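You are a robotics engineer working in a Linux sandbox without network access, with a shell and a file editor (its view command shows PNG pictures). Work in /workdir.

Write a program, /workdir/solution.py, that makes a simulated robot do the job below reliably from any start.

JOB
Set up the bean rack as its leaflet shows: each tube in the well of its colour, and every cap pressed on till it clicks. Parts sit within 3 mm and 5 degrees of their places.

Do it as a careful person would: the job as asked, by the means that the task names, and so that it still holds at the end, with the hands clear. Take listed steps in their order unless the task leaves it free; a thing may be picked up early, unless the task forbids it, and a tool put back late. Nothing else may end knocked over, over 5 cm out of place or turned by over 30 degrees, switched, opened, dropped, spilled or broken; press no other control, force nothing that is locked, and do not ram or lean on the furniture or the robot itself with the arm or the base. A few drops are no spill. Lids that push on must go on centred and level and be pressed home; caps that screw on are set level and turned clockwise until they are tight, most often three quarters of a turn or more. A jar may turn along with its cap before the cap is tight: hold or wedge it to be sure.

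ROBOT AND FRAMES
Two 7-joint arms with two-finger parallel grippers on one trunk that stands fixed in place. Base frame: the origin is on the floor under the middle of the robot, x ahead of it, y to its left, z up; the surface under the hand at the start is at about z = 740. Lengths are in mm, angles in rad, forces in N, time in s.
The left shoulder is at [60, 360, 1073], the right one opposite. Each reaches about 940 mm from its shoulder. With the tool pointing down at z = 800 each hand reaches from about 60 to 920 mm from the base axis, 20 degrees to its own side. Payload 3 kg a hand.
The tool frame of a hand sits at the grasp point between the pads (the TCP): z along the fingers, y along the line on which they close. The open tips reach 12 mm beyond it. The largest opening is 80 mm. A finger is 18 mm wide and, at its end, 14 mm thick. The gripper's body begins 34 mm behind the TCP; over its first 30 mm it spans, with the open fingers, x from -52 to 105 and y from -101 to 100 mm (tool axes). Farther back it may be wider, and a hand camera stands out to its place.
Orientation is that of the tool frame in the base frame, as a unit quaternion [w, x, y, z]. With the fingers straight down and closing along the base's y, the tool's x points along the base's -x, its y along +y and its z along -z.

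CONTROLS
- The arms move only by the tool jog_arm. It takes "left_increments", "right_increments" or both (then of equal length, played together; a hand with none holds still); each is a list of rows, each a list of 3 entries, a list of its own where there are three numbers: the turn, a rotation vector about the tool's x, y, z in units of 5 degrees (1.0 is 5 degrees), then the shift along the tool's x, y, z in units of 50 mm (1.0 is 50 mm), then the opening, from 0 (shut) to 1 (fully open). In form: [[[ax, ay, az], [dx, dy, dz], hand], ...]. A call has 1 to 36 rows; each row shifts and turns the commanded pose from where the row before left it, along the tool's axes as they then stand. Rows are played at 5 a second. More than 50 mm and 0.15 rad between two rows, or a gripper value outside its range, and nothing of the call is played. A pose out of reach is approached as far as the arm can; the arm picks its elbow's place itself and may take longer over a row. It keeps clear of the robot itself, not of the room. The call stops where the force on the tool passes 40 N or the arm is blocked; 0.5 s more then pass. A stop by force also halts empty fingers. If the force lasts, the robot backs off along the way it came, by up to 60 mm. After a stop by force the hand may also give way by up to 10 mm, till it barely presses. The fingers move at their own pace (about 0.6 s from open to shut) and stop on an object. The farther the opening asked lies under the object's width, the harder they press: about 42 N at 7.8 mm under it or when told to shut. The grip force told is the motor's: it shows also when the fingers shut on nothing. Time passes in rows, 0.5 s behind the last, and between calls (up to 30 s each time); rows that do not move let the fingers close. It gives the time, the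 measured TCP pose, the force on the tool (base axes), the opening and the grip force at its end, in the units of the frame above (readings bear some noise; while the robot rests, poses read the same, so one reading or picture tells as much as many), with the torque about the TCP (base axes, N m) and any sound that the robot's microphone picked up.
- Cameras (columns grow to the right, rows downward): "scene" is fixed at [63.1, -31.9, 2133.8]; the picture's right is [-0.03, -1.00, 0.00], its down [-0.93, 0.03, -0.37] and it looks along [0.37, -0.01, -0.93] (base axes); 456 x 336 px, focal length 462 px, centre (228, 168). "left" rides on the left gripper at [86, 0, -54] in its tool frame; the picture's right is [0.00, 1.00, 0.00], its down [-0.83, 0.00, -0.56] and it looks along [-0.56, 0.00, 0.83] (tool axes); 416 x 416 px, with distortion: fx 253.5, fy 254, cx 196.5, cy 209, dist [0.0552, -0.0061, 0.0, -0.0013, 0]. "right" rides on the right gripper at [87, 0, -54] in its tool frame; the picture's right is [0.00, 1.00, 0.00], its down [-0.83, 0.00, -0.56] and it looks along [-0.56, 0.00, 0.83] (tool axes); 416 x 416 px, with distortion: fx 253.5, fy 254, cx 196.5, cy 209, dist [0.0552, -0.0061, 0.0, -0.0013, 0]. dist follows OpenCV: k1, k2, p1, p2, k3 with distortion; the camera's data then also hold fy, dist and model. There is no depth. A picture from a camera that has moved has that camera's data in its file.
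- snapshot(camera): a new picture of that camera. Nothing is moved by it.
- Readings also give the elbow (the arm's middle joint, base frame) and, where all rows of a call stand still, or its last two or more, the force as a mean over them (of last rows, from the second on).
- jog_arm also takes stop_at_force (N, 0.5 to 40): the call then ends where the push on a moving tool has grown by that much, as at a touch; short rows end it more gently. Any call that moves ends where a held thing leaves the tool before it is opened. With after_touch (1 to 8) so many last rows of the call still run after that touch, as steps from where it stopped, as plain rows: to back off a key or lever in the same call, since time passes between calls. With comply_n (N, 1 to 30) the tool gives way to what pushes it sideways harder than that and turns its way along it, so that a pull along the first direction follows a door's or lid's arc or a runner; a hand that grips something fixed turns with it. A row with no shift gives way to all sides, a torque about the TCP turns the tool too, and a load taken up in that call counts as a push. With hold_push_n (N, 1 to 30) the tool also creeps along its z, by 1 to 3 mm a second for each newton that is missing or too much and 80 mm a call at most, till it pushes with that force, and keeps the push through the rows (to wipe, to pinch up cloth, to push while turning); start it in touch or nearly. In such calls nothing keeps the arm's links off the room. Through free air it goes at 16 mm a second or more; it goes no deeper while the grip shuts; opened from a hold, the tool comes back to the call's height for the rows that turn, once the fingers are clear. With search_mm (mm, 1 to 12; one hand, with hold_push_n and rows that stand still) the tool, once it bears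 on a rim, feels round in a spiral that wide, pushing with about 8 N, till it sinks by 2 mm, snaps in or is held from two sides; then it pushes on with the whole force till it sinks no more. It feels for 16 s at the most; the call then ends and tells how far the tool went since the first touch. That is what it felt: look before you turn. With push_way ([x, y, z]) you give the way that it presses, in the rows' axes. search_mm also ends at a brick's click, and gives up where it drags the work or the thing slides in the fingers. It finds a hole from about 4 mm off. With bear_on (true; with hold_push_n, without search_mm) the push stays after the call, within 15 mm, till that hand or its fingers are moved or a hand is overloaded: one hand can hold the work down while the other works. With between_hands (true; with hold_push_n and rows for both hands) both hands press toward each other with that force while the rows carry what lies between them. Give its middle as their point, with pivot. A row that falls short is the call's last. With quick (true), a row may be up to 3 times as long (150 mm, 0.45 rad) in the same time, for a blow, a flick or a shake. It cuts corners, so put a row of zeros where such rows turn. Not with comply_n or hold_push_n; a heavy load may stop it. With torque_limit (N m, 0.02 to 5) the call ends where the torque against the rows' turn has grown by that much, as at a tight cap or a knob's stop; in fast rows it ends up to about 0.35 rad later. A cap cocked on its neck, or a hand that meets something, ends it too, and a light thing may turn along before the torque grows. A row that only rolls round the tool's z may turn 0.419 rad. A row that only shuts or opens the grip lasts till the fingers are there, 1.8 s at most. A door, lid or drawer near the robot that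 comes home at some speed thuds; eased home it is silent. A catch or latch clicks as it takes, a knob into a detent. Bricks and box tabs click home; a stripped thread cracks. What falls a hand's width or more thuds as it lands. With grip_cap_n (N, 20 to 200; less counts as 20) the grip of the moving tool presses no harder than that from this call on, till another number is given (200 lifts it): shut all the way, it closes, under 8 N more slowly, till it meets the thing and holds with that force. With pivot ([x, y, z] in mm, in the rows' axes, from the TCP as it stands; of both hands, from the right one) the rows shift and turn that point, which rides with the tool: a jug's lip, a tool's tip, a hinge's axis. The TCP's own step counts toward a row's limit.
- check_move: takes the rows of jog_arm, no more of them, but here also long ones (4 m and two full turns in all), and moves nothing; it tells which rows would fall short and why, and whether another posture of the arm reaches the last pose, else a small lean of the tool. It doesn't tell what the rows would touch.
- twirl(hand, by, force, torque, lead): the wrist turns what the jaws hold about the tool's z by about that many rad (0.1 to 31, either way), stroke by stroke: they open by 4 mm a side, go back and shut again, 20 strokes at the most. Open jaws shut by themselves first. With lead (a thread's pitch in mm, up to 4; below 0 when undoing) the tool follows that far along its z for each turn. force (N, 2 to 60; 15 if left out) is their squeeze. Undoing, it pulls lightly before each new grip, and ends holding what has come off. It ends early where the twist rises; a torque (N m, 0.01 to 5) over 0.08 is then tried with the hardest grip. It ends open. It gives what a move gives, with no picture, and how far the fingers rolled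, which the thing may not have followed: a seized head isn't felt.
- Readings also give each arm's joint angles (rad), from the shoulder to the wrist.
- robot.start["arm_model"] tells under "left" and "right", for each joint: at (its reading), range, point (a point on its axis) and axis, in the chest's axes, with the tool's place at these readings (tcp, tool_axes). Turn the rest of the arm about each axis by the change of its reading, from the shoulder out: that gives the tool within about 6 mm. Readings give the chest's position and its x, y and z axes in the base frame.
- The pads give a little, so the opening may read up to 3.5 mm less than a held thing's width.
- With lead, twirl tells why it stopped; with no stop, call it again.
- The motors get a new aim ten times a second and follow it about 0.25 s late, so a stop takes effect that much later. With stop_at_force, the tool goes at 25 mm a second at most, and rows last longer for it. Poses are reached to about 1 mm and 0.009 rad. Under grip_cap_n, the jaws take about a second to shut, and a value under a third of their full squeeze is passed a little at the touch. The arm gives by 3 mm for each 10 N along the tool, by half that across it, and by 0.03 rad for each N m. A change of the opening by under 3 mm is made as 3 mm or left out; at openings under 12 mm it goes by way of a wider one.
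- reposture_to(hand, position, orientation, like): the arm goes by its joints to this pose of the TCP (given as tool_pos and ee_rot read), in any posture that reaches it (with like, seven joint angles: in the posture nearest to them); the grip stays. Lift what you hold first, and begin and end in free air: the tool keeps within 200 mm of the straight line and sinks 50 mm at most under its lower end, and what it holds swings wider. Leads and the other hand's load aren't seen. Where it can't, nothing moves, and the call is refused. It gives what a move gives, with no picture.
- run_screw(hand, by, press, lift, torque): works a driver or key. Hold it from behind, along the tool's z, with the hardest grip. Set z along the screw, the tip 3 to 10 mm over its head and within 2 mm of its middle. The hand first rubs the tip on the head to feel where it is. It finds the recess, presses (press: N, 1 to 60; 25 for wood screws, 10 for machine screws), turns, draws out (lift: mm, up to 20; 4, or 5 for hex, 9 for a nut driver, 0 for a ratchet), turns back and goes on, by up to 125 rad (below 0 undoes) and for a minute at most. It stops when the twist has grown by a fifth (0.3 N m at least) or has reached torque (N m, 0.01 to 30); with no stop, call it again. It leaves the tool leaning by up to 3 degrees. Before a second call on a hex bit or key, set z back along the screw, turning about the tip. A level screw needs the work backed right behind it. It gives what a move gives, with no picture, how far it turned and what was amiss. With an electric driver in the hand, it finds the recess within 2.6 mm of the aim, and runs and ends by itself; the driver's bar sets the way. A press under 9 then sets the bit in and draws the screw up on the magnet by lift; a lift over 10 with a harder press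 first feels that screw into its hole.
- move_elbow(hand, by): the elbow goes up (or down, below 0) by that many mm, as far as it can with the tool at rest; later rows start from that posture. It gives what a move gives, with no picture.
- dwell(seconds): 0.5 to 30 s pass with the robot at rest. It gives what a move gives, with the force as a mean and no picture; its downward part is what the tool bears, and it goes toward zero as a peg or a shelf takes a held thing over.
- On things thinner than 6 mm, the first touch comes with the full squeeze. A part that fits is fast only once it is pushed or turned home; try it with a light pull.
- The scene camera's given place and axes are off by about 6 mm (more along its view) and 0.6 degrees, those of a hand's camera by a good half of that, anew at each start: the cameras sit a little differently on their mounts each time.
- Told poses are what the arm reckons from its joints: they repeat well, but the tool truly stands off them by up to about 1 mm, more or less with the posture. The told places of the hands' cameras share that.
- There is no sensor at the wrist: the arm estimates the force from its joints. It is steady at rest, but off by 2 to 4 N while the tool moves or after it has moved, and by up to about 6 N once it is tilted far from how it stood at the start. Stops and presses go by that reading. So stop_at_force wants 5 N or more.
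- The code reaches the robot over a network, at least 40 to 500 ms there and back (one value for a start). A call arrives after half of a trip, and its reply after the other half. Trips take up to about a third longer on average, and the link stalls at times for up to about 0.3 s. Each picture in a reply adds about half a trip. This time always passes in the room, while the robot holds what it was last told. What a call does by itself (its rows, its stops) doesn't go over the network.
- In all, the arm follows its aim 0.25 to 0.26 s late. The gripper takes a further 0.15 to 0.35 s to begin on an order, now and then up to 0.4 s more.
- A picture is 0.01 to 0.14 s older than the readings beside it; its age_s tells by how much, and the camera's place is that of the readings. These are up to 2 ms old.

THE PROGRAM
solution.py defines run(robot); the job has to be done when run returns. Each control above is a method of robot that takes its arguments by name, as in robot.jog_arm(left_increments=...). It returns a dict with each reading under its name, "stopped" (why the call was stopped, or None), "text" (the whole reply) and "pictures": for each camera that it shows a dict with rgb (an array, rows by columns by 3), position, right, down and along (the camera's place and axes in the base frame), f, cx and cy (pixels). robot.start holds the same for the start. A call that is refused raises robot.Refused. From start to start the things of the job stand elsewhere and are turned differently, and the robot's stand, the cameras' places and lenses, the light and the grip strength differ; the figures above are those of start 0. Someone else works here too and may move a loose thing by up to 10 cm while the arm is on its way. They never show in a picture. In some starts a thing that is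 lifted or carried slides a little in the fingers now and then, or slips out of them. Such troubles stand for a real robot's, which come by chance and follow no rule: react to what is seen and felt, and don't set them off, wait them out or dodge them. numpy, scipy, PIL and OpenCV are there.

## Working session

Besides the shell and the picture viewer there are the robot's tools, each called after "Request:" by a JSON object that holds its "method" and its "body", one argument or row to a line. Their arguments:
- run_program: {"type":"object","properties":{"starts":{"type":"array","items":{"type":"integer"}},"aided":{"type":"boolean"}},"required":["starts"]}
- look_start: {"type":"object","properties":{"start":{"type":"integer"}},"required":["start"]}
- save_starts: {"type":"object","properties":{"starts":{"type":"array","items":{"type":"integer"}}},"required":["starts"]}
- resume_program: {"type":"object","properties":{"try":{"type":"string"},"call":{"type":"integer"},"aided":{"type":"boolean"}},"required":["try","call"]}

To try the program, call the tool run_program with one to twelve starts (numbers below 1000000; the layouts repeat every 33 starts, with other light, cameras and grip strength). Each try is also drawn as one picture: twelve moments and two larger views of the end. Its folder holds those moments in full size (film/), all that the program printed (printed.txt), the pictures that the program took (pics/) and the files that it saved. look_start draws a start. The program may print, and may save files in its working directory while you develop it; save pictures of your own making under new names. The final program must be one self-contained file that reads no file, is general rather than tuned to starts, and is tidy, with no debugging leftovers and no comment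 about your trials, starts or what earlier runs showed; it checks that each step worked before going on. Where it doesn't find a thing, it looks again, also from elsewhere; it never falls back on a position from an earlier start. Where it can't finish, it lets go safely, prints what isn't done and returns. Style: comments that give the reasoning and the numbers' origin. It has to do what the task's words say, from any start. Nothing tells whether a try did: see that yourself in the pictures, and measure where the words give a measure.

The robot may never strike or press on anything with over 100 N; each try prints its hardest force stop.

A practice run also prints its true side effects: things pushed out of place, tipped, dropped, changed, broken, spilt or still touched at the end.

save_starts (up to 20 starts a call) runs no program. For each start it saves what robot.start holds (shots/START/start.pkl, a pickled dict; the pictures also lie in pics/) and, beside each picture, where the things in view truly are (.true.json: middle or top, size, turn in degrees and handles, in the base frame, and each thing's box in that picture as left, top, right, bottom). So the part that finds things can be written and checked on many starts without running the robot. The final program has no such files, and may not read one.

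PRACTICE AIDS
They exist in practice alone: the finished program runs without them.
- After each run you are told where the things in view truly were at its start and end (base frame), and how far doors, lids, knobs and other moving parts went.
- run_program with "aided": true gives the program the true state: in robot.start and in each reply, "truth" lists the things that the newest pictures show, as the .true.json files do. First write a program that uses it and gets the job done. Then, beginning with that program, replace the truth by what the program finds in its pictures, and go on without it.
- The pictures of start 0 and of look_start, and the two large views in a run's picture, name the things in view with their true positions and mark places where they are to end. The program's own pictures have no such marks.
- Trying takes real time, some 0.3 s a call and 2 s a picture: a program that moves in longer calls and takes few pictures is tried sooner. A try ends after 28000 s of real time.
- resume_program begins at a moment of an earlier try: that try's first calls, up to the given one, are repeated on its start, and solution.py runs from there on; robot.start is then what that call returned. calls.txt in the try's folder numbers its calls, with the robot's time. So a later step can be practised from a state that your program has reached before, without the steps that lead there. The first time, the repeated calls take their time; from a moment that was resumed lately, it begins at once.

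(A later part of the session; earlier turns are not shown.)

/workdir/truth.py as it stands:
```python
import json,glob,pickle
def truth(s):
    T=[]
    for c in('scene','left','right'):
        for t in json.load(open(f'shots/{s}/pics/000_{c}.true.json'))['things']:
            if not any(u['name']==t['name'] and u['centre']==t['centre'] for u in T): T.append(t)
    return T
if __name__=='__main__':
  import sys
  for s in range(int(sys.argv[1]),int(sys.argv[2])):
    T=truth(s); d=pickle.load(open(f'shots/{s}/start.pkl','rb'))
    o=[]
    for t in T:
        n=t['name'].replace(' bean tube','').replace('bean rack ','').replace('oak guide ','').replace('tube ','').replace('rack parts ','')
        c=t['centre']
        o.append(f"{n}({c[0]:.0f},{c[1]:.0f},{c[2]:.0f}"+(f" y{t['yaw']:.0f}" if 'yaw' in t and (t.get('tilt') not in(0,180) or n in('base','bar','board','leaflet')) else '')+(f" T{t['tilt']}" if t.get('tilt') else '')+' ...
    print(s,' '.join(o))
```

```bash
cd /workdir && sed -n 1,330p src/g_job.py
```

```text
# ---------------------------------------------------------------- the job

# Where the left hand looks from, as (x, y, z, yaw, tilt); the right hand mirrors it. All lie over the tallest things
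# and before the leaflet. The second tour is for when something was not found.
TOURS = (((420, 230, 1080, 0, 10), (690, 260, 1040, 0, 10), (680, 280, 1020, -90, 0), (560, 120, 1020, -160, 0),
          (500, 110, 990, -70, 25), (560, 20, 990, 0, 0), (640, 160, 1020, 55, 0)),
         ((330, 80, 1050, -30, 15), (480, 330, 1060, 20, 20), (720, 330, 1050, 30, 15), (730, 60, 990, -60, 20),
          (520, 300, 1040, -120, 20)))

# How far a fit may stray from what is expected, as three shifts and three turns: for a loose part and for one on the
# rack in base axes, and for one in the fingers in tool axes.
RESTING = (30, 30, 0.7, 0.15 * DEG, 0.15 * DEG, 0.5)
LEANING = (30, 30, 0.7, DEG, DEG, 0.5)
SEATED = (0.8, 0.8, 10, 0.7 * DEG, 0.7 * DEG, 0.5 * DEG)
ASKEW = (6, 6, 10, 15 * DEG, 15 * DEG, 5 * DEG)
GRIPPED = (0.8, 1.5, 0.8, 0.3 * DEG, 0.5 * DEG, 0.3 * DEG)
SLID = (15, 1.5, 15, 0.4 * DEG, 20 * DEG, 0.4 * DEG)

REACHES = (16, 12, 8, 5, 3, 2, 1.5)  # how far to either side edges are sought, round by round
FEW_POINTS = 15  # with fewer of its points in sight, a fit tells nothing

TOUCH = 7.0  # N; the force reading wanders by up to 4 N
STIFFNESS = 3.6  # N/mm; the arm gives by about 3 mm for each 10 N along the tool
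MOST_FAILURES = 9  # for one part
MOST_SURVEYS = 4  # in a row, if they fail or find no base or no board
MOST_STEPS = 60  # five for each of the twelve parts


class Job:
    def __init__(self, robot):
        self.robot, self.arms, self.room = robot, Arms(robot), Room()
        self.planner = Planner(self.arms, self.room)
        self.mounts, self.calibrated = {hand: np.eye(4) for hand in HANDS}, False
        self.parked_joints = {}

    # ---- moving

    def has_hold(self, hand, width):
        return -5 < self.arms.gap(hand) - width < 3  # the pads give by up to 3.5 mm

    def check_hold(self, hand):
        part = self.room.held_by(hand)
        if part and not self.has_hold(hand, part.span(part.grip)):
            part.hand = part.T = None
            raise Trouble(f"the {part.name} has left the fingers")

    def carry(self, hand, path):
        try:
            self.arms.travel(hand, path)
        finally:
            self.check_hold(hand)

    def go(self, hand, goal):
        """Goes there by a clear way. Tells whether there was one."""
        part, state = self.room.held_by(hand), self.planner.state(hand)
        opening = self.arms.gap(hand) // 4 * 4 + 8 if part else 80
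        route, _ = self.planner.route(hand, state, goal, opening, self.room.solids(), part, part and part.grip)
        if route:
            self.arms.opening[hand] = 0 if part else 80
            self.carry(hand, route)
        return bool(route)

    def park(self, hand):
        """Takes the hand out of the other's way, and back to its usual posture if the elbow has wandered."""
        arms = self.arms
        here = arms.aim[hand]
        if distance(here, PARK[hand]) > 5 and not self.go(hand, PARK[hand]):  # then the joints must find their own way
            self.carry(hand, segment(here, shifted(here, Z * max(0, 1000 - here[2, 3])), 30))
        usual = self.parked_joints.setdefault(hand, arms.joints(hand))
        if distance(arms.aim[hand], PARK[hand]) > 5 or np.abs(arms.joints(hand) - usual).max() > 0.5:
            arms.reposture(hand, PARK[hand], usual)
            self.check_hold(hand)

    def untwist(self):
        """An upper arm that has turned far, bit by bit or to offer a part, would go on to turn right over."""
        for hand in HANDS:
            if abs(self.arms.joints(hand)[2]) > 1:
                self.park(hand)

    # ---- looking

    def look(self, hand):
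        reply = self.arms.note(self.robot.snapshot(camera=hand))
        return View(reply["pictures"][hand], hand, self.arms.pose(hand), self.arms.gap(hand), self.mounts)

    def hide_around(self, view, T, but=()):
        """Takes what is held, and the parts that stand between the camera and the pose T, out of the picture."""
        eye = view.camera[:3, 3]
        for part in self.room.parts:
            if part.hand:
                part.T = self.arms.pose(part.hand) @ part.grip
            if part.T is not None and part not in but and part is not self.room.base and (
                    part.hand or np.linalg.norm(part.T[:3, 3] - eye) < np.linalg.norm(T[:3, 3] - eye) - 10):
                view.hide(part.skin(part.T))
        return view

    def tour(self, hand, stations):
        self.park(OTHER[hand])
        self.untwist()
        views = []
        for station in stations:
            with suppress(Trouble):  # a picture less does no harm
                if self.go(hand, station):
                    views.append(self.look(hand))
        part = self.room.held_by(hand)
        for view in views if part else ():
            view.hide(part.skin(view.tool @ part.grip))
        return views

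    def rack_views(self):
        """Two close pictures of the rack from its side, low enough to show the bands under the caps."""
        base = self.room.base.T
        away = base[:3, 1] * np.sign(base[0, 1])
        stations = [tool_pose(apply(base, (x, 0, 175)) - 45 * away, np.arctan2(away[1], away[0])) for x in (-65, 65)]
        hand = min(HANDS, key=lambda h: (bool(self.room.held_by(h)), distance(self.arms.aim[h], base)))
        return self.tour(hand, stations)

    def survey(self):
        """Finds everything anew."""
        room, views = self.room, []
        for part in [part for part in room.parts if part.hand]:
            with suppress(Trouble):  # it would hide much, and might fall on the way, which the base must not
                (self.let_go if part is room.base else self.leave)(part)
        for stations in TOURS:
            for hand in HANDS:
                s = SIDE[hand]
                views += self.tour(hand, [tool_pose((x, s * y, z), s * yaw * DEG, tilt * DEG)
                                          for x, y, z, yaw, tilt in stations])
            self.take_stock(views)
            found = room.leaflet is not None and all(part.hand or part.T is not None for part in room.parts)
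            if found and all(part.failures < 2 for part in self.undone()):  # else something may be mistaken for a part
                break
        if room.board is None or room.base.T is None:
            raise Trouble("the board or the base was not found")

    def take_stock(self, views):
        room, base, bar = self.room, self.room.base, self.room.bar
        last_seen = base.T
        for part in room.standing():
            part.T = part.T if part.seated else None
        if not base.hand:
            base.T = find_base(views, rack_outline if bar.seated else base_outline, last_seen if base.seated else None)
        if base.T is None:
            base.seated = bar.seated
            return
        if base.seated and not bar.seated and distance(base.T, last_seen) > 20:
            base.seated = False
        if base.seated:
            self.check_seats()
        if not self.calibrated:  # roughly, to find the bar by
            base.T, = calibrate(views, [(base_outline, base.T, FREE)], self.mounts)
        if not (bar.hand or bar.seated) and bar.T is None:
            bar.T = find_bar(views, base.T)
        if not self.calibrated and bar.T is not None:
            base.T, bar.T = calibrate(views, [(base_outline, base.T, FREE), (bar_outline, bar.T, FREE)], self.mounts)
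            self.calibrated = True
        board = find_board(views)
        if board is None:
            return
        leaflet = find_leaflet(views, board)
        room.board, room.leaflet = board, room.leaflet if leaflet is None else leaflet
        room.wood = wood_plan(views, TABLE)
        for tube in room.tubes:
            if tube.T is None:
                tube.T = find_tube(views, tube.colour)
        for part in room.standing():
            if not part.seated and part is not base:
                part.settle()
        missing = [cap for cap in room.caps if cap.T is None]
        for cap, T in zip(missing, find_caps(views, room, len(missing))):
            cap.T = T

    def check_seats(self):
        """Sees which parts are in the rack. A seated bar and a cap that has clicked cannot come off by themselves."""
        room, views = self.room, self.rack_views()
        for part in room.parts[1:]:
            if part.hand or not room.under(part).seated:
                continue
            seat = room.seat_of(part)
            if part.seated and part in room.tubes:
                # Without its band no edge of that colour is found at all.
                band = part.fit(views, seat, SEATED, outline=tube_outline(part.colour, in_rack=True))
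                part.seated = band.share > 0.15 or band.points < FEW_POINTS
                part.T = seat if part.seated else None
            elif part.seated and (part is room.bar or part.clicked):
                part.T = seat
            else:
                self.see_on_rack(part, views)

    def see_on_rack(self, part, views):
        """Sees whether the part is at its seat, and whether it is down there or stuck higher or askew."""
        seat, outline = self.room.seat_of(part), part.seated_outline
        if isinstance(part, Tube) and stands_on_its_foil(views, part.colour, seat):
            part.T, part.seated, part.turned = seat @ REVERSED, False, True
            return
        results = [part.fit(views, shifted(seat, Z * rise), SEATED, outline=outline) for rise in (-4, 0, 5, 10)]
        T = best_pose([result for result in results if result.points > FEW_POINTS], part.seated_share)
        if T is None and part not in self.room.tubes:
            T = best_pose([part.fit(views, shifted(seat, Z * rise), ASKEW) for rise in (4, 12)], 0.75)
        part.seated = T is not None and part.displacement(shifted(T, Z * max(0, seat[2, 3] - T[2, 3])), seat) < 4
        if T is not None and T[2, 3] > seat[2, 3] - 6.5:  # lower down, a bare tube's end passes for a cap
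            part.T = T
        else:
            part.T, part.seated = None, False

    def look_again(self, part, view):
        """Fits a loose part in a close picture."""
        if isinstance(part, Tube) and self.room.bar.seated and distance(part.T, self.room.seat_of(part)) < 10:
            return  # the rack hides much of it, but holds it in place
        flat = np.abs(part.T[2, :3]).max() > np.cos(2 * DEG) or isinstance(part, Tube)
        self.hide_around(view, part.T, but=[part])
        # A wide search finds a part that has moved a little, but may take a near edge for a faint one beyond it.
        slack = RESTING if flat else LEANING
        T, share, points = best_match(part.fit([view], part.T, slack, REACHES[first:]) for first in (4, 2, 0))
        if share < 0.45 or points < FEW_POINTS:
            raise Trouble(f"the {part.name} is not where it was")
        if isinstance(part, Cap) and hollowness([view], T) > 0:
            T = part.fit([view], T @ REVERSED, slack, REACHES[4:]).T
        part.T = T

    def see_grip(self, part, view):
        """Sees how the part sits in the fingers. It counts as slid only if that matches the picture clearly better."""
        def merit(result):  # the share alone would favour poses that show few edges
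            return (result.share - 0.3) * result.points

        tool = self.arms.pose(part.hand)
        best = unslid = part.fit([view], tool @ part.grip, GRIPPED, REACHES[4:], tool, outline=part.held_outline)
        for angle, along, across in itertools.product((0, -10, 10, -20, 20), (0, 6, 12, 18, -6), (0, -7, 7)):
            start = tool @ pose((across, 0, along), turn(Y * angle * DEG)) @ part.grip
            slid = part.fit([view], start, SLID, REACHES[3:], tool, outline=part.held_outline)
            clearly_better = merit(slid) > max(merit(best), 1.12 * merit(unslid) + 3)
            if clearly_better and slid.share > part.slid_share and slid.points > 25:
                best = slid
            if best.share > 0.85 and best.points > 0.85 * unslid.points:
                break
        if best.share > part.held_share:
            part.grip = inverse(tool) @ best.T

    def see_seat(self, part, view):
        """Sees where exactly the part has to go, with the camera that has just seen the part."""
        room = self.room
        if isinstance(part, Cap):
            under, outline, slack = part.tube, part.tube.seated_outline, (4, 4, 1, DEG, DEG, DEG)
        else:
            under, slack = room.base, (4, 4, 1, 0.1 * DEG, 0.1 * DEG, DEG)
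            outline = rack_outline if room.bar.seated else base_outline
            for tube in [tube for tube in room.tubes if tube.seated]:
                view.hide(tube.skin(tube.T))
        self.hide_around(view, room.seat_of(part), but=[under, room.bar] if room.bar.seated else [under])
        T, share, points = under.fit([view], under.T, slack, REACHES[3:], outline=outline)
        if points < FEW_POINTS:
            return  # hidden, so the last sight of it has to do; lowering feels whether that was right
        if share < (0.25 if isinstance(part, Cap) else 0.3):  # a dark band in the hand's shadow shows no edges
            raise Trouble(f"the seat of the {part.name} is not where it was")
        under.T = T

    # ---- handling

    def move_in(self, hand, tool):
        """Moves the fingers in along their own line, feeling for the last 45 mm. Tells whether they got there."""
        arms, near = self.arms, tool @ pose(-Z * 45)
        stop = arms.line(hand, near, 15) or arms.line(hand, tool, 5, stop_at_force=TOUCH)
        return not stop or distance(arms.pose(hand), tool) < 3

    def close_on(self, part, hand, tool):
        """Moves the open fingers in, shuts them, and sees that they have the part. Returns the grip."""
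        arms, back = self.arms, self.arms.aim[hand]
        arrived = self.move_in(hand, tool)
        if arrived and part is self.room.base:  # get all of the block that there is
            arms.line(hand, shifted(tool, -Z * 6), 1, stop_at_force=TOUCH)
            arms.line(hand, shifted(arms.aim[hand], Z * 1.0))
        if arrived:
            opening = arms.opening[hand]
            arms.grip(hand, 0)
            if self.has_hold(hand, part.span(inverse(tool) @ part.T)):
                return part.squared(inverse(arms.pose(hand)) @ part.T)
            arms.grip(hand, opening)
        arms.line(hand, back, 15)
        raise Trouble(f"the fingers missed the {part.name}")

    def approach(self, part, move):
        """Goes to where the move's last stretch begins, and looks. Returns the tool's goal, if the move still holds."""
        hand, relative = move.hand, inverse(part.T) @ move.tool
        self.park(OTHER[hand])
        self.arms.opening[hand] = move.opening
        self.carry(hand, move.route)
        self.look_again(part, self.look(hand))
        tool = part.T @ relative
        holds = distance(tool, move.tool) < 12 and angle_between(tool, move.tool) < 8 * DEG and is_clear(
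            hand_skin(move.opening), segment(self.arms.aim[hand], tool, 12), self.room.solids(), -1.5)
        return tool if holds else None

    def take(self, part, places):
        self.untwist()
        for _ in range(5):
            move = self.planner.pick(part, places)
            if move is None:
                self.make_room(part)
            elif (tool := self.approach(part, move)) is not None:
                hand = move.hand
                part.grip, part.hand = self.close_on(part, hand, tool), hand
                self.carry(hand, segment(self.arms.aim[hand], shifted(self.arms.aim[hand], Z * 12), 5))
                return
        raise Trouble(f"there is no way to take the {part.name}")

    def neighbours(self, T, within, but):
        """The loose parts round a pose, the nearest first."""
        near = [p for p in self.room.standing() if not p.seated and p is not but and distance(p.T, T) < within]
        return sorted(near, key=lambda p: distance(p.T, T))

    def put_aside(self, parts, away_from=None):
        """Moves the first of the parts that can be taken. Returns it, or None."""
        part = next((p for p in parts if self.planner.pick(p, None, enough=1)), None)
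        if part:
            self.take(part, None)
            self.leave(part, away_from)
        return part

    def make_room(self, part):
        """Puts aside one of the loose parts that keep the hand from this one, or else pushes them apart."""
        near = self.neighbours(part.T, 260, part)
        if self.planner.pick(part, None, near, enough=1):
            blocking = list(near)
            for other in sorted(near[::-1], key=lambda p: p.is_round):  # spare the long ones first, then the far ones
                if self.planner.pick(part, None, [p for p in blocking if p is not other], enough=1):
                    blocking.remove(other)
            if self.put_aside(blocking, part.T):
                return
```

```bash
cd /workdir && sed -n 330,625p src/g_job.py
```

```text
                return
        if self.shove(part):
            return
        for other in near:  # these may be in the way of a push
            close = other.is_round and not is_clear(bare(other.skin(other.T)), [np.eye(4)], part.solids(), 60)
            if close and (self.put_aside([other], part.T) or self.shove(other)):
                return
        part.failures += 2
        raise Trouble(f"the {part.name} is out of reach")

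    def shove(self, part):
        """Pushes a part to where it can be taken. Tells whether there was a way."""
        arms, move = self.arms, self.planner.shove(part)
        tool = move and self.approach(part, move)
        if tool is not None:
            hand, way = move.hand, unit(move.stroke)
            if self.move_in(hand, tool):  # the fingers now stand about 3 mm short of the part
                arms.line(hand, shifted(tool, move.stroke + 3 * way), 5, stop_at_force=part.weight + TOUCH)
                part.T = shifted(part.T, arms.pose(hand)[:3, 3] - tool[:3, 3] - 3 * way)
                arms.line(hand, shifted(arms.aim[hand], -2 * way))
            self.carry(hand, segment(arms.aim[hand], backed(arms.aim[hand]), 15))
            self.look_again(part, self.look(hand))
        return move is not None

    def see_offer(self, part, taker):
        """Sees the part in the giver's fingers with the taker's camera, and which end of a tube comes first."""
        arms, giver, view = self.arms, part.hand, self.look(taker)
        for box in hand_boxes(arms.gap(giver))[:4]:
            view.hide(apply(arms.pose(giver), corners(box)))
        self.see_grip(part, view)
        if isinstance(part, Tube) and not part.turned and not shows_foil(view, arms.pose(giver) @ part.grip):
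            part.grip, part.turned = part.grip @ TUBE_REVERSED, True  # just once, as foil may mirror something dark
        part.T = arms.pose(giver) @ part.grip

    def hand_over(self, part, places):
        """Turns the part the right way up by passing it to the other hand. Tells whether there was a way."""
        arms, giver, taker = self.arms, part.hand, OTHER[part.hand]
        for _ in range(3):
            self.park(taker)
            moves = filter(None, (self.planner.handover(part, places, meeting) for meeting in MEETINGS))
            move = next(moves, None)
            if move is None:
                break
            planned = part.grip
            self.carry(giver, move.route[0])
            self.see_grip(part, self.look(giver))
            if part.displacement(planned, part.grip) > 6:
                continue
            grasp = inverse(arms.aim[giver] @ planned) @ move.tool
            arms.opening[taker] = move.opening
            self.carry(taker, move.route[1])
            self.see_offer(part, taker)
            if part.displacement(planned, part.grip) < 9:
                part.grip, part.hand = self.close_on(part, taker, part.T @ grasp), taker
                arms.grip(giver, part.width + SPARES[0])
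                self.carry(giver, segment(arms.aim[giver], backed(arms.aim[giver]), 20))
                self.check_hold(taker)
                self.park(giver)
                return True
        return False

    def line_up(self, part, places, most_lean=SEATING_LEAN):
        """Carries the part over one of the places, and looks. Returns that place, the opening and the picture."""
        hand = part.hand
        self.park(OTHER[hand])
        for _ in range(3):
            move = self.planner.put(part, places, hand, self.planner.state(hand), part.grip, most_lean)
            if move is None:
                return None
            place = move.tool @ part.grip
            self.carry(hand, move.route)
            self.see_grip(part, view := self.look(hand))
            if part.displacement(place, move.tool @ part.grip) < 8:
                return place, move.opening, view
        raise Trouble(f"the {part.name} keeps sliding in the fingers")

    def lower(self, part, place, entry):
        """Lowers the part till it stands, feeling for the way in where it catches. Tells whether it got down."""
        arms, hand, tool = self.arms, part.hand, place @ inverse(part.grip)
        start = shifted(tool, Z * (entry + 7))
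        self.carry(hand, segment(arms.aim[hand], shifted(start, Z * 13), 15))
        self.carry(hand, segment(arms.aim[hand], start, 4))
        for searches_left in (2, 1, 0):
            bottom = shifted(start, Z * (tool[2, 3] - 6 - start[2, 3]))
            arms.play(hand, [start] + segment(start, bottom, 2), stop_at_force=TOUCH)
            self.check_hold(hand)
            if arms.pose(hand)[2, 3] - tool[2, 3] < (4.5 if entry else 8):
                return True
            if entry and searches_left:  # else just go on: under a heavy load, the force reading can fake a touch
                arms.play(hand, [arms.aim[hand]] * 3, hold_push_n=8, search_mm=4.5, push_way=(-tool[2, :3]).tolist())
            start = arms.aim[hand]
        self.carry(hand, segment(arms.aim[hand], shifted(arms.aim[hand], Z * (entry + 20)), 8))
        return False

    def press(self, hand):
        """Presses down harder and harder till the cap clicks. Only the last step passes the arm's stop at 40 N."""
        arms = self.arms
        for force in (12, 19, 26, 32, 37, 50):
            deeper = np.clip((force - arms.force(hand)[2]) / STIFFNESS, 0.5, 4)
            if arms.clicked or arms.play(hand, [shifted(arms.aim[hand], -Z * deeper)] * 2):
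                break
        arms.play(hand, [shifted(arms.pose(hand), Z * 0.5)])

    def release(self, part, opening):
        arms, hand = self.arms, part.hand
        part.T, part.hand = arms.pose(hand) @ part.grip, None
        arms.grip(hand, opening)
        self.carry(hand, segment(arms.aim[hand], shifted(arms.aim[hand], Z * 75), 15))
        return self.look(hand)

    def leave(self, part, away_from=None):
        """Puts a held part down on a free place."""
        def over_a_place():
            now = self.arms.aim[part.hand] @ part.grip
            return self.line_up(part, self.planner.spare_places(part, now[:3, :3], away_from), MOST_LEAN)

        found = over_a_place()
        if found is None and part is not self.room.base:  # the wrist may be wound up
            self.park(part.hand)
            found = over_a_place()
        if not (found and self.lower(part, found[0], 0)):
            raise Trouble(f"there is no place to leave the {part.name}")
        place, opening, _ = found
        at_rest = pose(place[:3, 3], part.resting(place[:3, :3]))
        view = self.release(part, opening)
        part.T = shifted(at_rest, Z * (part.skin(place)[:, 2].min() - part.skin(at_rest)[:, 2].min()))
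        self.look_again(part, view)

    def clear_way(self):
        """Puts aside what lies on the base's site, and the standing tubes on its way there.

        The base is heavy and the fingers get little of it, so it has to travel low: if it slips, it then lands upright.
        """
        tried = []
        while site := next((site for site in self.planner.sites() if not set(site.on_it) & set(tried)), None):
            self.room.reserved = self.planner.way_to(site.T)
            blocking = [part for part in site.blocking if part not in tried]
            if not blocking:
                return
            moved = self.put_aside(blocking)
            tried += [moved] if moved else blocking

    def set_base(self):
        """Sets the base flat on its site."""
        def places():
            return [(site.cost, site.T) for site in self.planner.sites() if not site.on_it]

        base = self.room.base
        if not base.hand:
            self.clear_way()
            if not places():
                raise Trouble("there is no place for the base")
            self.take(base, places()[:4])
        found = self.line_up(base, places(), MOST_LEAN)
        if not (found and self.lower(base, found[0], 0)):
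            raise Trouble("the base could not be set down")
        view = self.release(base, found[1])
        base.T, base.seated = found[0], True
        self.look_again(base, view)

    def look_past_bar(self, hand):
        """A picture of the base from one side, as the bar in the fingers hides it."""
        over = self.arms.aim[hand]
        aside = 95 * over[:3, 1] * np.sign(over[0, 1])
        if not (self.go(hand, shifted(over, aside)) or self.go(hand, shifted(over, -aside))):
            raise Trouble("there is no view of the base")
        view = self.look(hand)
        self.go(hand, over)
        return view

    def install(self, part):
        """Brings the bar, a tube or a cap to its seat."""
        room = self.room

        def places():
            return [(0, room.seat_of(part) @ spin) for spin in part.spins()]

        if not part.hand:
            self.take(part, places())
        for _ in range(4):
            found = self.line_up(part, places())
            if found is None:
                if part.is_round and self.hand_over(part, places()):
                    continue
                part.failures += 1
                self.leave(part)  # where it has room, it can be taken in a better way
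                if part.failures > 2:  # or else something stands too near the rack
                    self.put_aside(self.neighbours(room.seat_of(part), 160, part), room.base.T)
                return
            (place, opening, view), hand = found, part.hand
            spin = inverse(room.seat_of(part)) @ place
            self.see_seat(part, self.look_past_bar(hand) if part is room.bar else view)
            self.arms.clicked = False
            if self.lower(part, room.seat_of(part) @ spin, part.entry):
                if isinstance(part, Cap):
                    self.press(hand)
                view = self.release(part, opening)
                self.see_on_rack(part, [self.hide_around(view, part.T, but=[part, room.bar, room.under(part)])])
                if isinstance(part, Cap) and self.arms.clicked:  # that tells more than a picture can
                    part.T, part.seated, part.clicked = room.seat_of(part), True, True
                if not part.seated:
                    raise Trouble(f"the {part.name} does not seem to sit right")
                return
        self.leave(part)
        raise Trouble(f"the {part.name} does not go in")

    def press_again(self, cap):
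        """Presses a cap that has not clicked with the shut fingertips."""
        arms = self.arms
        hand = min(HANDS, key=lambda h: distance(arms.aim[h], cap.T))
        self.park(OTHER[hand])
        tips = tool_pose(apply(cap.T, Z * (CAP_HALF + 12)), -SIDE[hand] * 60 * DEG)
        if not self.go(hand, shifted(tips, Z * 30)):
            raise Trouble(f"the {cap.name} is out of reach")
        arms.grip(hand, 0)
        arms.clicked = False
        arms.line(hand, shifted(tips, -Z * 6), 3, stop_at_force=TOUCH)
        self.press(hand)
        self.carry(hand, segment(arms.aim[hand], shifted(tips, Z * 60), 15))
        cap.clicked = arms.clicked
        if not cap.clicked:
            cap.failures += MOST_FAILURES

    # ---- the order of things

    def undone(self):
        return [p for p in self.room.parts if not p.seated or isinstance(p, Cap) and not p.clicked]

    def next_part(self):
        """The leaflet's next part that has something to sit on. One that has failed too often waits for the others."""
        room = self.room
        ready = [part for part in self.undone()
                 if part.failures < 1.5 * MOST_FAILURES and (part is room.base or room.under(part).seated)]
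        return min(ready, key=lambda part: part.failures >= MOST_FAILURES, default=None)

    def step(self, part):
        for held in [p for p in self.room.parts if p.hand and p is not part]:
            self.leave(held)
        if part.T is None and not part.hand:
            part.failures += 2
            raise Trouble(f"the {part.name} was not found")
        if part is self.room.base:
            self.set_base()
        elif part.seated:
            self.press_again(part)
        else:
            self.install(part)

    def do(self):
        doubts, part = 1, self.room.base  # doubts: how many checks have failed since everything was last found
        for _ in range(MOST_STEPS):
            try:
                if doubts:
                    self.survey()
                doubts, part = 0, self.next_part()
                if part:
                    self.step(part)
                    continue
                if self.room.base.seated:
                    self.check_seats()
                if self.next_part() is None:
                    return
                doubts = 1
            except Exception as trouble:  # whatever it was, the way on begins with a new look at everything
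                print("Trouble:", trouble)
                doubts += 1
                if doubts > MOST_SURVEYS:
                    return
                if part:
                    part.failures += 1

    def let_go(self, part):
        """Leaves a part on a free place or, failing that, lowers it gently onto whatever lies below."""
        with suppress(Exception):
            self.leave(part)
        if part.hand:
            here = self.arms.aim[part.hand]
            self.arms.line(part.hand, shifted(here, Z * (TABLE - here[2, 3])), 5, stop_at_force=TOUCH)
            self.release(part, part.span(part.grip) + SPARES[0])

    def finish(self):
        for hand in HANDS:
            try:
                if part := self.room.held_by(hand):
                    self.let_go(part)
                self.park(hand)
            except (Trouble, self.robot.Refused) as trouble:
                print(f"The {hand} hand is not parked:", trouble)
        undone = [part.name for part in self.undone()]
        print("Not done: " + ", ".join(undone) if undone else "The rack is set up, and all five caps have clicked.")


def run(robot):
    job = Job(robot)
    job.do()
    job.finish()
```

```bash
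cd /workdir && cat runs/033_start1044/printed.txt | head -30; cat offl.py; cat t53.py; ls runs/033_start1044 runs/033_start1044/pics | head -80 | tr '\n' ' '
```

```text
Trouble: arange: cannot compute length
Trouble: the purple tube was not found
The rack is set up, and all five caps have clicked.
from devlib import *
import os
CAM=pose((86.5,0,-54),axes([-.56,0,.83],Y))
def views_from(d):
    m={h:np.eye(4) for h in HANDS};V={}
    for f in glob.glob(d+'/pics/*.json'):
        n,h=os.path.basename(f)[:-5].split('_')
        if h not in HANDS or int(n)==0: continue
        p=json.load(open(f));V[int(n)]=(p,h,f[:-4]+'png')
    def get(n,gap=80):
        p,h,f=V[n];p=dict(p,rgb=cv2.imread(f)[...,::-1]);told=pose(p['position'],axes(p['along'],np.array(p['right'])))
        v=View(p,h,told@inverse(CAM),gap,m);v.n=n;return v
    return sorted(V),V,get,m
def groups(N,V):
    """surveys: runs of pictures that begin at the first station"""
    def at(n,st,h):
        p,hh,_=V[n];s=SIDE[h];x,y,z,yaw,t=st
        return hh==h and np.linalg.norm((tool_pose((x,s*y,z),s*yaw*DEG,t*DEG)@CAM)[:3,3]-p['position'])<8
    G=[]
    for n in N:
        if at(n,TOURS[0][0],'left'): G.append([[],[]])
        for k in (0,1):
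            if G and any(at(n,st,h) for st in TOURS[k] for h in HANDS): G[-1][k].append(n)
    return G
def calib(vs,m):
    b=find_base(vs,base_outline,None);b,=calibrate(vs,[(base_outline,b,FREE)],m);bar=find_bar(vs,b)
    return calibrate(vs,[(base_outline,b,FREE),(bar_outline,bar,FREE)],m)
from offl import *
N,V,get,m=views_from('runs/033_start1052');G=groups(N,V)
print([[len(x) for x in g] for g in G])
vs=[get(n) for n in G[0][0]];b=calib(vs,m);pickle.dump(m,open('m1052.pkl','wb'))
vs=[get(n) for n in G[2][0]+G[2][1]];P=np.array((429,350,790.))
near=sorted([v for v in vs if v.read(v.free,P)[1]],key=lambda v:-v.scale(P))[:7]
ims=[crop(draw(v,[],2),v,P,100,2) for v in near]
pm=[crop(cv2.resize(np.dstack([v.paint['blue']*255]*3).astype(np.uint8),None,fx=2,fy=2),v,P,100,2) for v in near]
cv2.imwrite('m.png',np.vstack([np.hstack(ims),np.hstack(pm)]))
_st=core.settle_tube
def st(v,c,T):
    r=_st(v,c,T);print('  ',T[:3,3],T[2,2].round(1),'->',r.T[:3,3],round(r.share,2),r.points,band_scores(v,c,[T,r.T]).round(2).tolist());return r
core.settle_tube=st
print(find_tube(vs,'blue'));print('true',band_scores(vs,'blue',[pose((429,350,787.5))]).round(2).tolist())
for v in near:
    u=v.project(P+Z*8).round().astype(int);c=v.rgb[u[1]-1:u[1]+2,u[0]-1:u[0]+2].mean((0,1));print(v.n,v.hand,round(v.scale(P),2),c,cv2.cvtColor(((c+3)/258).astype(np.float32)[None,None],cv2.COLOR_RGB2HSV).round(2).ravel().tolist())
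runs/033_start1044: calls.txt film film.png pics printed.txt solution.py  runs/033_start1044/pics: 000_left.json 000_left.png 000_right.json 000_right.png 000_scene.json 000_scene.png 004_left.json 004_left.png 006_left.json 006_left.png 009_left.json 009_left.png 011_left.json 011_left.png 014_left.json 014_left.png 016_left.json 016_left.png 019_left.json 019_left.png 023_right.json 023_right.png 025_right.json 025_right.png 028_right.json 028_right.png 030_right.json 030_right.png 033_right.json 033_right.png 035_right.json 035_right.png 038_right.json 038_right.png 042_left.json 042_left.png 050_left.json 050_left.png 058_left.json 058_left.png 061_left.json 061_left.png 071_left.json 071_left.png 078_left.json 078_left.png 080_left.json 080_left.png 087_left.json 087_left.png 091_left.json 091_left.png 093_left.json 093_left.png 096_left.json 096_left.png 098_left.json 098_left.png 100_left.json 100_left.png 103_left.json 103_left.png 105_left.json 105_left.png 109_right.json 109_right.png 111_right.json 111_right.png 113_right.json 113_right.png 116_right.json 
```

```bash
cd /workdir && cat src/e_room.py
```

```text
# ---------------------------------------------------------------- the room and the parts in it

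ROOMY = 15.0  # more clearance than this makes no difference
# The wall at the table's left end, its window's frame and the sill, in base axes from the board's middle.
LEFT_WALL = (((-2000, 560, -800), (2000, 900, 2000)), ((-2000, 535, 200), (-60, 900, 2000)),
             ((-2000, 480, 200), (-60, 900, 260)))


class Solid:
    """A box between two corners in the frame T, or the cylinder round z that fills it, to be kept `margin` off."""

    def __init__(self, T, box, is_round=False, margin=2.5):
        low, high = np.array(box, float)
        self.T, self.half = T @ pose((low + high) / 2), (high - low) / 2
        self.is_round, self.margin = is_round, margin
        extent = np.abs(self.T[:3, :3]) @ self.half
        self.low, self.high = self.T[:3, 3] - extent, self.T[:3, 3] + extent

    def distance(self, points):
        local = np.abs((points - self.T[:3, 3]) @ self.T[:3, :3])
        if self.is_round:
            local[..., 0], local[..., 1] = np.hypot(local[..., 0], local[..., 1]), 0
        beyond = local - self.half
        return np.linalg.norm(beyond.clip(0), axis=-1) + np.minimum(beyond.max(-1), 0) - self.margin

    def skin(self, spacing):
        ticks = [np.linspace(-half, half, int(2 * half / spacing) + 2) for half in self.half]
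        points = np.stack(np.meshgrid(*ticks), -1).reshape(-1, 3)
        points = points[(np.abs(points) > self.half - 0.01).any(1)]
        if self.is_round:
            points[:, :2] /= np.maximum(np.hypot(points[:, 0], points[:, 1]) / self.half[0], 1)[:, None]
        return apply(self.T, points)


@lru_cache(maxsize=None)
def hand_skin(gap):
    """Points on the hand, each with a radius: the body's are sparser than the fingers', so they are thicker."""
    skins = [Solid(np.eye(4), box).skin(7 if k < 6 else 14) for k, box in enumerate(hand_boxes(gap))]
    return np.vstack([np.c_[skin, np.full(len(skin), 0 if k < 6 else 3)] for k, skin in enumerate(skins)])


def carried(skin, poses):
    poses = np.reshape(poses, (-1, 4, 4))
    return skin[:, :3] @ poses[:, :3, :3].transpose(0, 2, 1) + poses[:, None, :3, 3]


def gaps(skin, path, solids, within):
    """The room between a skin that is carried along the path and each solid that may come within so many mm."""
    points, radii = carried(skin, path).reshape(-1, 3), np.tile(skin[:, 3], len(path))
    columns = np.ascontiguousarray(points.T)
    low, high, thickness = columns.min(1), columns.max(1), radii.max()
    for solid in solids:
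        slack = within + thickness + solid.margin
        if np.maximum(solid.low - high, low - solid.high).max() < slack:
            near = ((columns > solid.low[:, None] - slack) & (columns < solid.high[:, None] + slack)).all(0)
            if near.any():
                yield (solid.distance(points[near]) - radii[near]).min()


def clearance(skin, path, solids, enough=ROOMY):
    return min([enough, *gaps(skin, path, solids, enough)])


def is_clear(skin, path, solids, room=0.0):
    return all(gap >= room for gap in gaps(skin, path, solids, room))


def fitting(skin, options, solids):
    """Those of the (cost, pose) options in which the skin is clear of the solids, the cheapest first."""
    options = sorted(options, key=lambda option: option[0])
    few, left = skin[::11], np.arange(len(options))
    points = carried(few, [T for _, T in options])
    for solid in solids:  # a few of the points rule out most poses at little cost
        left = left[(solid.distance(points[left]) >= few[:, 3]).all(1)]
    return (options[k] for k in left if is_clear(skin, [options[k][1]], solids))


class Part:
    """A part of the rack. T is its pose, or None while that is unknown; `grip` is its pose in the holding hand."""
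    boxes, is_round, width, step = [], False, 0.0, 30  # step: mm a row while it is carried
    entry, hover = 0.0, 25.0  # how far over its seat it first meets the rack, and from where the seat is looked at
    weight = 1.0  # N, as the arm feels it
    # How much of its outline has to lie on edges for it to count as seen: in the rack, in the fingers, slid in them.
    seated_share, held_share, slid_share = 0.45, 0.4, 0.55

    def __init__(self, name):
        self.name, self.T, self.hand, self.grip = name, None, None, None
        self.seated, self.failures = False, 0

    def solids(self, T=None):
        return [Solid(self.T if T is None else T, box, self.is_round) for box in self.boxes]

    def skin(self, T):
        return np.vstack([solid.skin(8) for solid in self.solids(T)])

    def displacement(self, A, B):
        """How far its corners lie apart between two poses."""
        points = np.vstack([corners(box) for box in self.boxes]) * ((0.7, 0.7, 1) if self.is_round else 1)
        return np.linalg.norm(apply(A, points) - apply(B, points), axis=1).max()

    def fit(self, views, start, *how, outline=None):
        T, share, points = fit(views, outline or self.outline, start, *how)
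        if self.is_round:  # a turn about its own axis does not show, so it must not drift
            T = pose(T[:3, 3], turn(swing(start[:3, 2], T[:3, 2])) @ start[:3, :3])
        return Fit(T, share, points)

    def held_outline(self, eye):
        """Its outline in the fingers."""
        return self.outline(eye)

    def span(self, grip):
        """How wide it is between the fingers."""
        return self.width

    def pinched_axes(self, grip):
        """1 for those of its axes that may lie on the fingers' closing line."""
        return self.is_round, 1, 0

    def squared(self, grip):
        """The grip once the pads have centred the part and turned it parallel to themselves."""
        across = unit(grip[1, :3] * self.pinched_axes(grip))
        grip = pose(R=turn(swing(grip[:3, :3] @ across, Y))) @ grip
        return shifted(grip, -Y * grip[1, 3])

    def spins(self):
        """The turns about its z that leave it looking the same."""
        return [pose(R=turn(Z * a * DEG)) for a in range(0, 360, 15 if self.is_round else 180)]

    def resting(self, R):
        """The rotation nearest to R in which it rests on a level top."""
        return turn(swing(R[:, 2], Z if R[2, 2] > -0.3 else -Z)) @ R

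    def settle(self):
        """If it seems to lie nearly level on the table or the board, it does so exactly."""
        T = pose(self.T[:3, 3], self.resting(self.T[:3, :3]))
        low = self.skin(T)[:, 2].min()
        rise = min(TABLE - low, BOARD - low, key=abs)
        if abs(rise) < 3.5 and self.displacement(T, self.T) < 3.5:
            self.T = shifted(T, Z * rise)

    def shoving_yaws(self):
        """The headings in which it goes straight when it is pushed at its middle."""
        if self.is_round and abs(self.T[2, 2]) > 0.7:
            return np.arange(0, 360, 30) * DEG
        length = self.T[:3, 2 if self.is_round else 0]
        return np.arctan2(length[1], length[0]) + np.arange(0, 360, 90) * DEG

    def uphill(self):
        """The turn about its z that makes its x point uphill."""
        return pose(R=axes(Z, self.T[2, :3] + 1e-3 * X))

    def grasps(self):
        """(cost, tool pose in its frame): the fingers close across it, at any slant about their closing line."""
        first, spins = self.uphill() if self.is_round else np.eye(4), np.array(self.spins())
        return [(cost, grasp) for cost, slant, spot, back in self.holds()
                for grasp in first @ pose(spot) @ spins @ tool_pose((0, 0, 0), 0, slant * DEG) @ pose(-Z * back)]


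def on_its_side(R):
    """The rotation nearest to R whose z is level."""
    return turn(swing(R[:, 2], unit(R[:, 2] * (1, 1, 0)))) @ R


HALF_TURNS = [np.eye(4), pose(R=turn(Z * np.pi))]
SLANTS = (0, -12, 12, -24, 24)


class Base(Part):
    boxes = [((-143, -46, -BASE_HEIGHT), (143, 30, -WELL_DEPTH)), ((-121, -23, -WELL_DEPTH), (121, 23, 0))]
    boxes += [((x - 9, -9, -WELL_DEPTH), (x + 9, 9, PIN_TOP)) for x in (-POST_X, POST_X)]
    width, weight, step = 2 * BLOCK_HALF[1], 16.0, 18  # gently, as the fingers get only 6 mm of the block
    outline = staticmethod(base_outline)

    def holds(self):
        """(cost, slant, spot, how far the TCP stays back). The tips stop 3 mm over the plate, and then feel for it.

        With more slant, just a corner of each pad would hold it, and it would swing.
        """
        return [((slant / 8) ** 2, slant, Z * (3 - WELL_DEPTH), 12 + 9 * np.tan(abs(slant) * DEG))
                for slant in (0, -6, 6, -12, 12)]


class Bar(Part):
    boxes = [((-143, y, -BAR_THICK), (143, y + 8, 0)) for y in (-23, 15)]  # the wood to both sides of the holes
    width, entry, hover = 2 * BAR_HALF[1], PIN_TOP - SHOULDER, 55.0
    outline = seated_outline = staticmethod(bar_outline)

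    def holds(self):
        return [((x / 70) ** 2 + (slant / 15) ** 2 + (back + 3) / 4, slant, X * x, back)
                for x in range(-125, 126, 25) for slant in SLANTS for back in (-3, 1, 4.5)]

    def grasps(self):
        """Where something lies against its side, the fingers can still go into two holes."""
        return super().grasps() + [
            (9 + (x / 50) ** 2 + (slant / 12) ** 2 + back / 4,
             tool_pose(X * x, yaw * DEG, slant * DEG) @ pose(-Z * back))
            for x in (-75, -25, 25, 75) for yaw in (-90, 90) for slant in (0, -10, 10, -20, 20) for back in (2, 4.5)]

    def span(self, grip):
        return self.width if abs(grip[1, 1]) > 0.5 else WEB

    def squared(self, grip):
        return grip if self.span(grip) == WEB else super().squared(grip)


class Tube(Part):
    boxes, is_round = [((-TUBE_RADIUS, -TUBE_RADIUS, -TUBE_HALF), (TUBE_RADIUS, TUBE_RADIUS, TUBE_HALF))], True
    width, entry, hover = 2 * TUBE_RADIUS, BAR_SEAT[2, 3] + WELL_DEPTH, 75.0
    seated_share, slid_share = 0.35, 0.78

    def __init__(self, colour):
        super().__init__(colour + " tube")
        self.colour, self.outline, self.turned = colour, tube_outline(colour, foil=True), False
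        self.seated_outline = tube_outline(colour, foil=True, in_rack=True)

    def resting(self, R):
        return super().resting(R) if abs(R[2, 2]) > 0.7 else on_its_side(R)

    def holds(self):
        """From an end, or from the side. There the camera had best be away from the end that is handed over."""
        return [((slant / 15) ** 2, 90 - 90 * end + slant, Z * end * (TUBE_HALF - 15), 0)
                for end in (1, -1) for slant in SLANTS] + [
            (cost + back / 4 + (side > 0) + max(0, abs(slant) - 24) / 3, side * 90 + slant, Z * z, back)
            for cost, z in ((0, 0), (0.5, -14), (1.5, -28), (6, 14), (7, 28))
            for side in (-1, 1) for slant in SLANTS + (-36, 36, -48, 48) for back in (0, 2, 5)]


class Cap(Part):
    boxes, is_round = [((-CAP_RADIUS, -CAP_RADIUS, -CAP_HALF), (CAP_RADIUS, CAP_RADIUS, CAP_HALF))], True
    width, entry, hover = 2 * CAP_RADIUS, 2 * CAP_HALF - 4, 62.0
    outline = seated_outline = staticmethod(cap_outline)
    # A bare tube's end matches up to half of its outline, and so do the fingers' edges.
    seated_share, held_share, slid_share = 0.6, 0.7, 0.85

    def __init__(self, tube):
        super().__init__(f"cap for the {tube.name}")
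        self.tube, self.clicked = tube, False

    def held_outline(self, eye):
        return cap_outline(eye, "any")  # in the hand's shadow it may be darker than what lies behind it

    def holds(self):
        """With the TCP 5.5 mm short of its middle, the tips stay 2.5 mm over what it stands on."""
        return [((((slant + 90) % 180 - 90) / 15) ** 2 + (back - 5.5) / 3, slant, 0 * Z, back)
                for slant in range(-180, 180, 6) for back in (5.5, 7.5, 10)]

    def grasps(self):
        """Where it lies on its side along something tall, it can still be pinched by its ends, over the rim.

        That costs more than any other hold, as it is only good for laying the cap down elsewhere.
        """
        return super().grasps() + [(45, self.uphill() @ spin @ pose(X * (CAP_BORE - 2), axes(-X, side * Y)))
                                   for spin in self.spins() for side in (-1, 1)]

    def by_its_ends(self, grip):
        return abs(grip[1, 2]) > 0.7

    def span(self, grip):
        return 2 * CAP_HALF if self.by_its_ends(grip) else self.width

    def pinched_axes(self, grip):
        return Z if self.by_its_ends(grip) else X + Y

    def resting(self, R):
        return on_its_side(R) if self.hand and self.by_its_ends(self.grip) else super().resting(R)


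class Room:
    """What the hands have to keep clear of."""

    def __init__(self):
        self.base, self.bar, self.tubes = Base("base"), Bar("guide bar"), [Tube(colour) for colour in COLOURS]
        self.caps = [Cap(tube) for tube in self.tubes]
        self.parts = [self.base, self.bar] + self.tubes + self.caps
        self.board = self.leaflet = self.wood = None
        self.reserved = []  # solids that are kept free for the base

    def held_by(self, hand):
        return next((p for p in self.parts if p.hand == hand), None)

    def standing(self):
        return [p for p in self.parts if p.T is not None and not p.hand]

    def solids(self, without=()):
        solids = [Solid(np.eye(4), ((0, -2000, 0), (2000, 2000, TABLE)), margin=1)]
        if self.board is not None:
            x, y = BOARD_HALF
            boxes = [((-x, -y, TABLE - BOARD), (x, y, 0))] + [((r - 5, -105, 0), (r + 5, -45, 9)) for r in (-75, 75)]
            solids += [Solid(self.board, box, margin=1) for box in boxes]  # the board, and the bar's rests on it
            solids.append(Solid(self.board, ((-2000, 340, -20), (2000, 900, 2000))))  # the wall behind the table
            solids += [Solid(pose(self.board[:3, 3]), box) for box in LEFT_WALL]
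        if self.leaflet is not None:
            sheet = (-LEAFLET_HALF_WIDTH, 0, 0), (LEAFLET_HALF_WIDTH, 150, LEAFLET_LENGTH)
            solids.append(Solid(self.leaflet @ pose(R=turn(-X * LEAFLET_LEAN)), sheet, margin=10))
        return solids + [solid for p in self.standing() if p not in without for solid in p.solids()]

    def clutter(self, points):
        """How much of the table under these points is covered, by whatever thing: 0 to 1."""
        on_board = (np.abs(apply(inverse(self.board), points)[:, :2]) < np.add(BOARD_HALF, 8)).all(1)
        return np.mean(~on_board * ramp(on_plan(self.wood, points), 0.6, 0.2))

    def is_safe(self, spot):
        """Whether the spot is well inside the table, whose edge lies 400 mm before the board's middle."""
        x, y, _ = apply(inverse(self.board), spot)
        return abs(x) < 480 and y > -370

    def under(self, part):
        """What has to be in place before this part."""
        return part.tube if part in self.caps else self.bar if part in self.tubes else self.base

    def seat_of(self, part):
        if part is self.bar:
            return self.base.T @ BAR_SEAT
        if part in self.tubes:
            return self.base.T @ pose((well_x(part.colour), 0, TUBE_HALF - WELL_DEPTH))
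        return part.tube.T @ CAP_SEAT
```

```bash
cd /workdir && sed -n 38,95p runs/033_start1044/calls.txt | cut -c1-170; cat devlib.py | head -50; cat build.sh
```

```text
38 96.4 s jog_arm
39 96.5 s snapshot
40 99.0 s jog_arm
41 100.4 s jog_arm
42 102.3 s jog_arm
43 103.4 s jog_arm
44 105.0 s jog_arm
45 105.1 s snapshot
46 117.1 s jog_arm
47 117.3 s snapshot
48 118.7 s jog_arm
49 121.1 s jog_arm
50 123.0 s jog_arm
51 123.8 s jog_arm
52 125.5 s jog_arm
53 126.7 s jog_arm
54 135.9 s jog_arm
55 136.1 s snapshot
56 137.0 s jog_arm
57 138.5 s jog_arm
58 140.2 s jog_arm
59 141.5 s jog_arm
60 143.1 s jog_arm
61 143.3 s snapshot
62 146.5 s jog_arm
63 146.6 s snapshot
64 148.0 s jog_arm
65 150.4 s jog_arm
66 152.2 s jog_arm
67 153.4 s jog_arm
68 156.8 s jog_arm
69 157.0 s snapshot
70 163.0 s jog_arm
71 166.3 s jog_arm
72 166.4 s snapshot
73 170.0 s jog_arm
74 170.1 s snapshot
75 174.4 s jog_arm
76 174.6 s snapshot
77 177.9 s jog_arm
78 178.0 s snapshot
79 182.6 s jog_arm
80 182.7 s snapshot
81 186.7 s jog_arm
82 186.8 s snapshot
83 189.8 s jog_arm
84 189.9 s snapshot
85 194.4 s jog_arm
86 197.7 s jog_arm
87 197.8 s snapshot
88 200.7 s jog_arm
89 200.9 s snapshot
90 205.0 s jog_arm
91 205.1 s snapshot
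92 208.4 s jog_arm
93 208.6 s snapshot
94 213.2 s jog_arm
95 213.3 s snapshot
import sys,glob,pickle,json,re,time
src=''.join(open(f).read() for f in sorted(glob.glob('/workdir/src/*.py')))
open('/workdir/core.py','w').write(src)
from core import *
import core
np.set_printoptions(suppress=True,precision=1,linewidth=200)
from truth import truth as _truth
def truth(s):
    s%=33;T=_truth(s)
    if s<7: T+= [t for t in _truth(s+33) if not any(u['name']==t['name'] for u in T)]
    return T
def load(d):
    D=pickle.load(open(d+'/log.pkl','rb'));return D
def surveys(): return [(int(d.split('start')[1]),d) for d in sorted(glob.glob('runs/007_*'))]
def views_of(log,mounts=None):
    m=mounts or {h:np.eye(4) for h in HANDS}
    return [View(l['picture'],l['hand'],l['tool'],l['gap'],m) for l in log],m
def draw(v,items,scale=2):
    im=cv2.resize(v.rgb[...,::-1].astype(np.uint8),None,fx=scale,fy=scale,interpolation=cv2.INTER_CUBIC)
    for outline,T in items:
        for p in outline(inverse(T)[:3]@v.camera[:,3]):
            if len(p[0]):
                q=v.project(apply(T,p[0]));ok=sample(v.free,q)>.99
                for u,o in zip(q,ok):
                    if np.isfinite(u).all(): cv2.circle(im,tuple(np.round(((u+.5)*scale-.5)*8).astype(int)),8,(0,255,0) if o else (0,0,255),-1,cv2.LINE_AA,3)
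    return im
def get(T,n): return [t for t in T if t['name'].startswith(n)]
def yawof(v): return np.degrees(np.arctan2(v[1],v[0]))
def run_views(d):
    L=load(d)['log'];V=[]
    for l in L:
        p=dict(l['picture']);p['rgb']=cv2.imdecode(p['rgb'],1);V.append(View(p,l['hand'],l['tool'],l['gap'],l['mounts']))
    return L,V
def room_of(l):
    r=Room()
    for p in r.parts: p.T,p.hand,p.grip,p.seated=l['parts'][p.name]
    return r
def mk(l):
    p=dict(l['picture']);p['rgb']=cv2.imdecode(p['rgb'],1);return View(p,l['hand'],l['tool'],l['gap'],l['mounts'])
def crop(im,v,point,half,scale):
    u=(v.project(np.array(point))*scale).astype(int);im=cv2.copyMakeBorder(im,half,half,half,half,cv2.BORDER_CONSTANT)
    u=np.clip(u,0,416*scale).astype(int);return im[u[1]:u[1]+2*half,u[0]:u[0]+2*half]
#!/bin/bash
# usage: build.sh [dev files...]
cd /workdir; cat src/*.py "$@" > solution.py; python3 -c "import ast;ast.parse(open('solution.py').read())"
```

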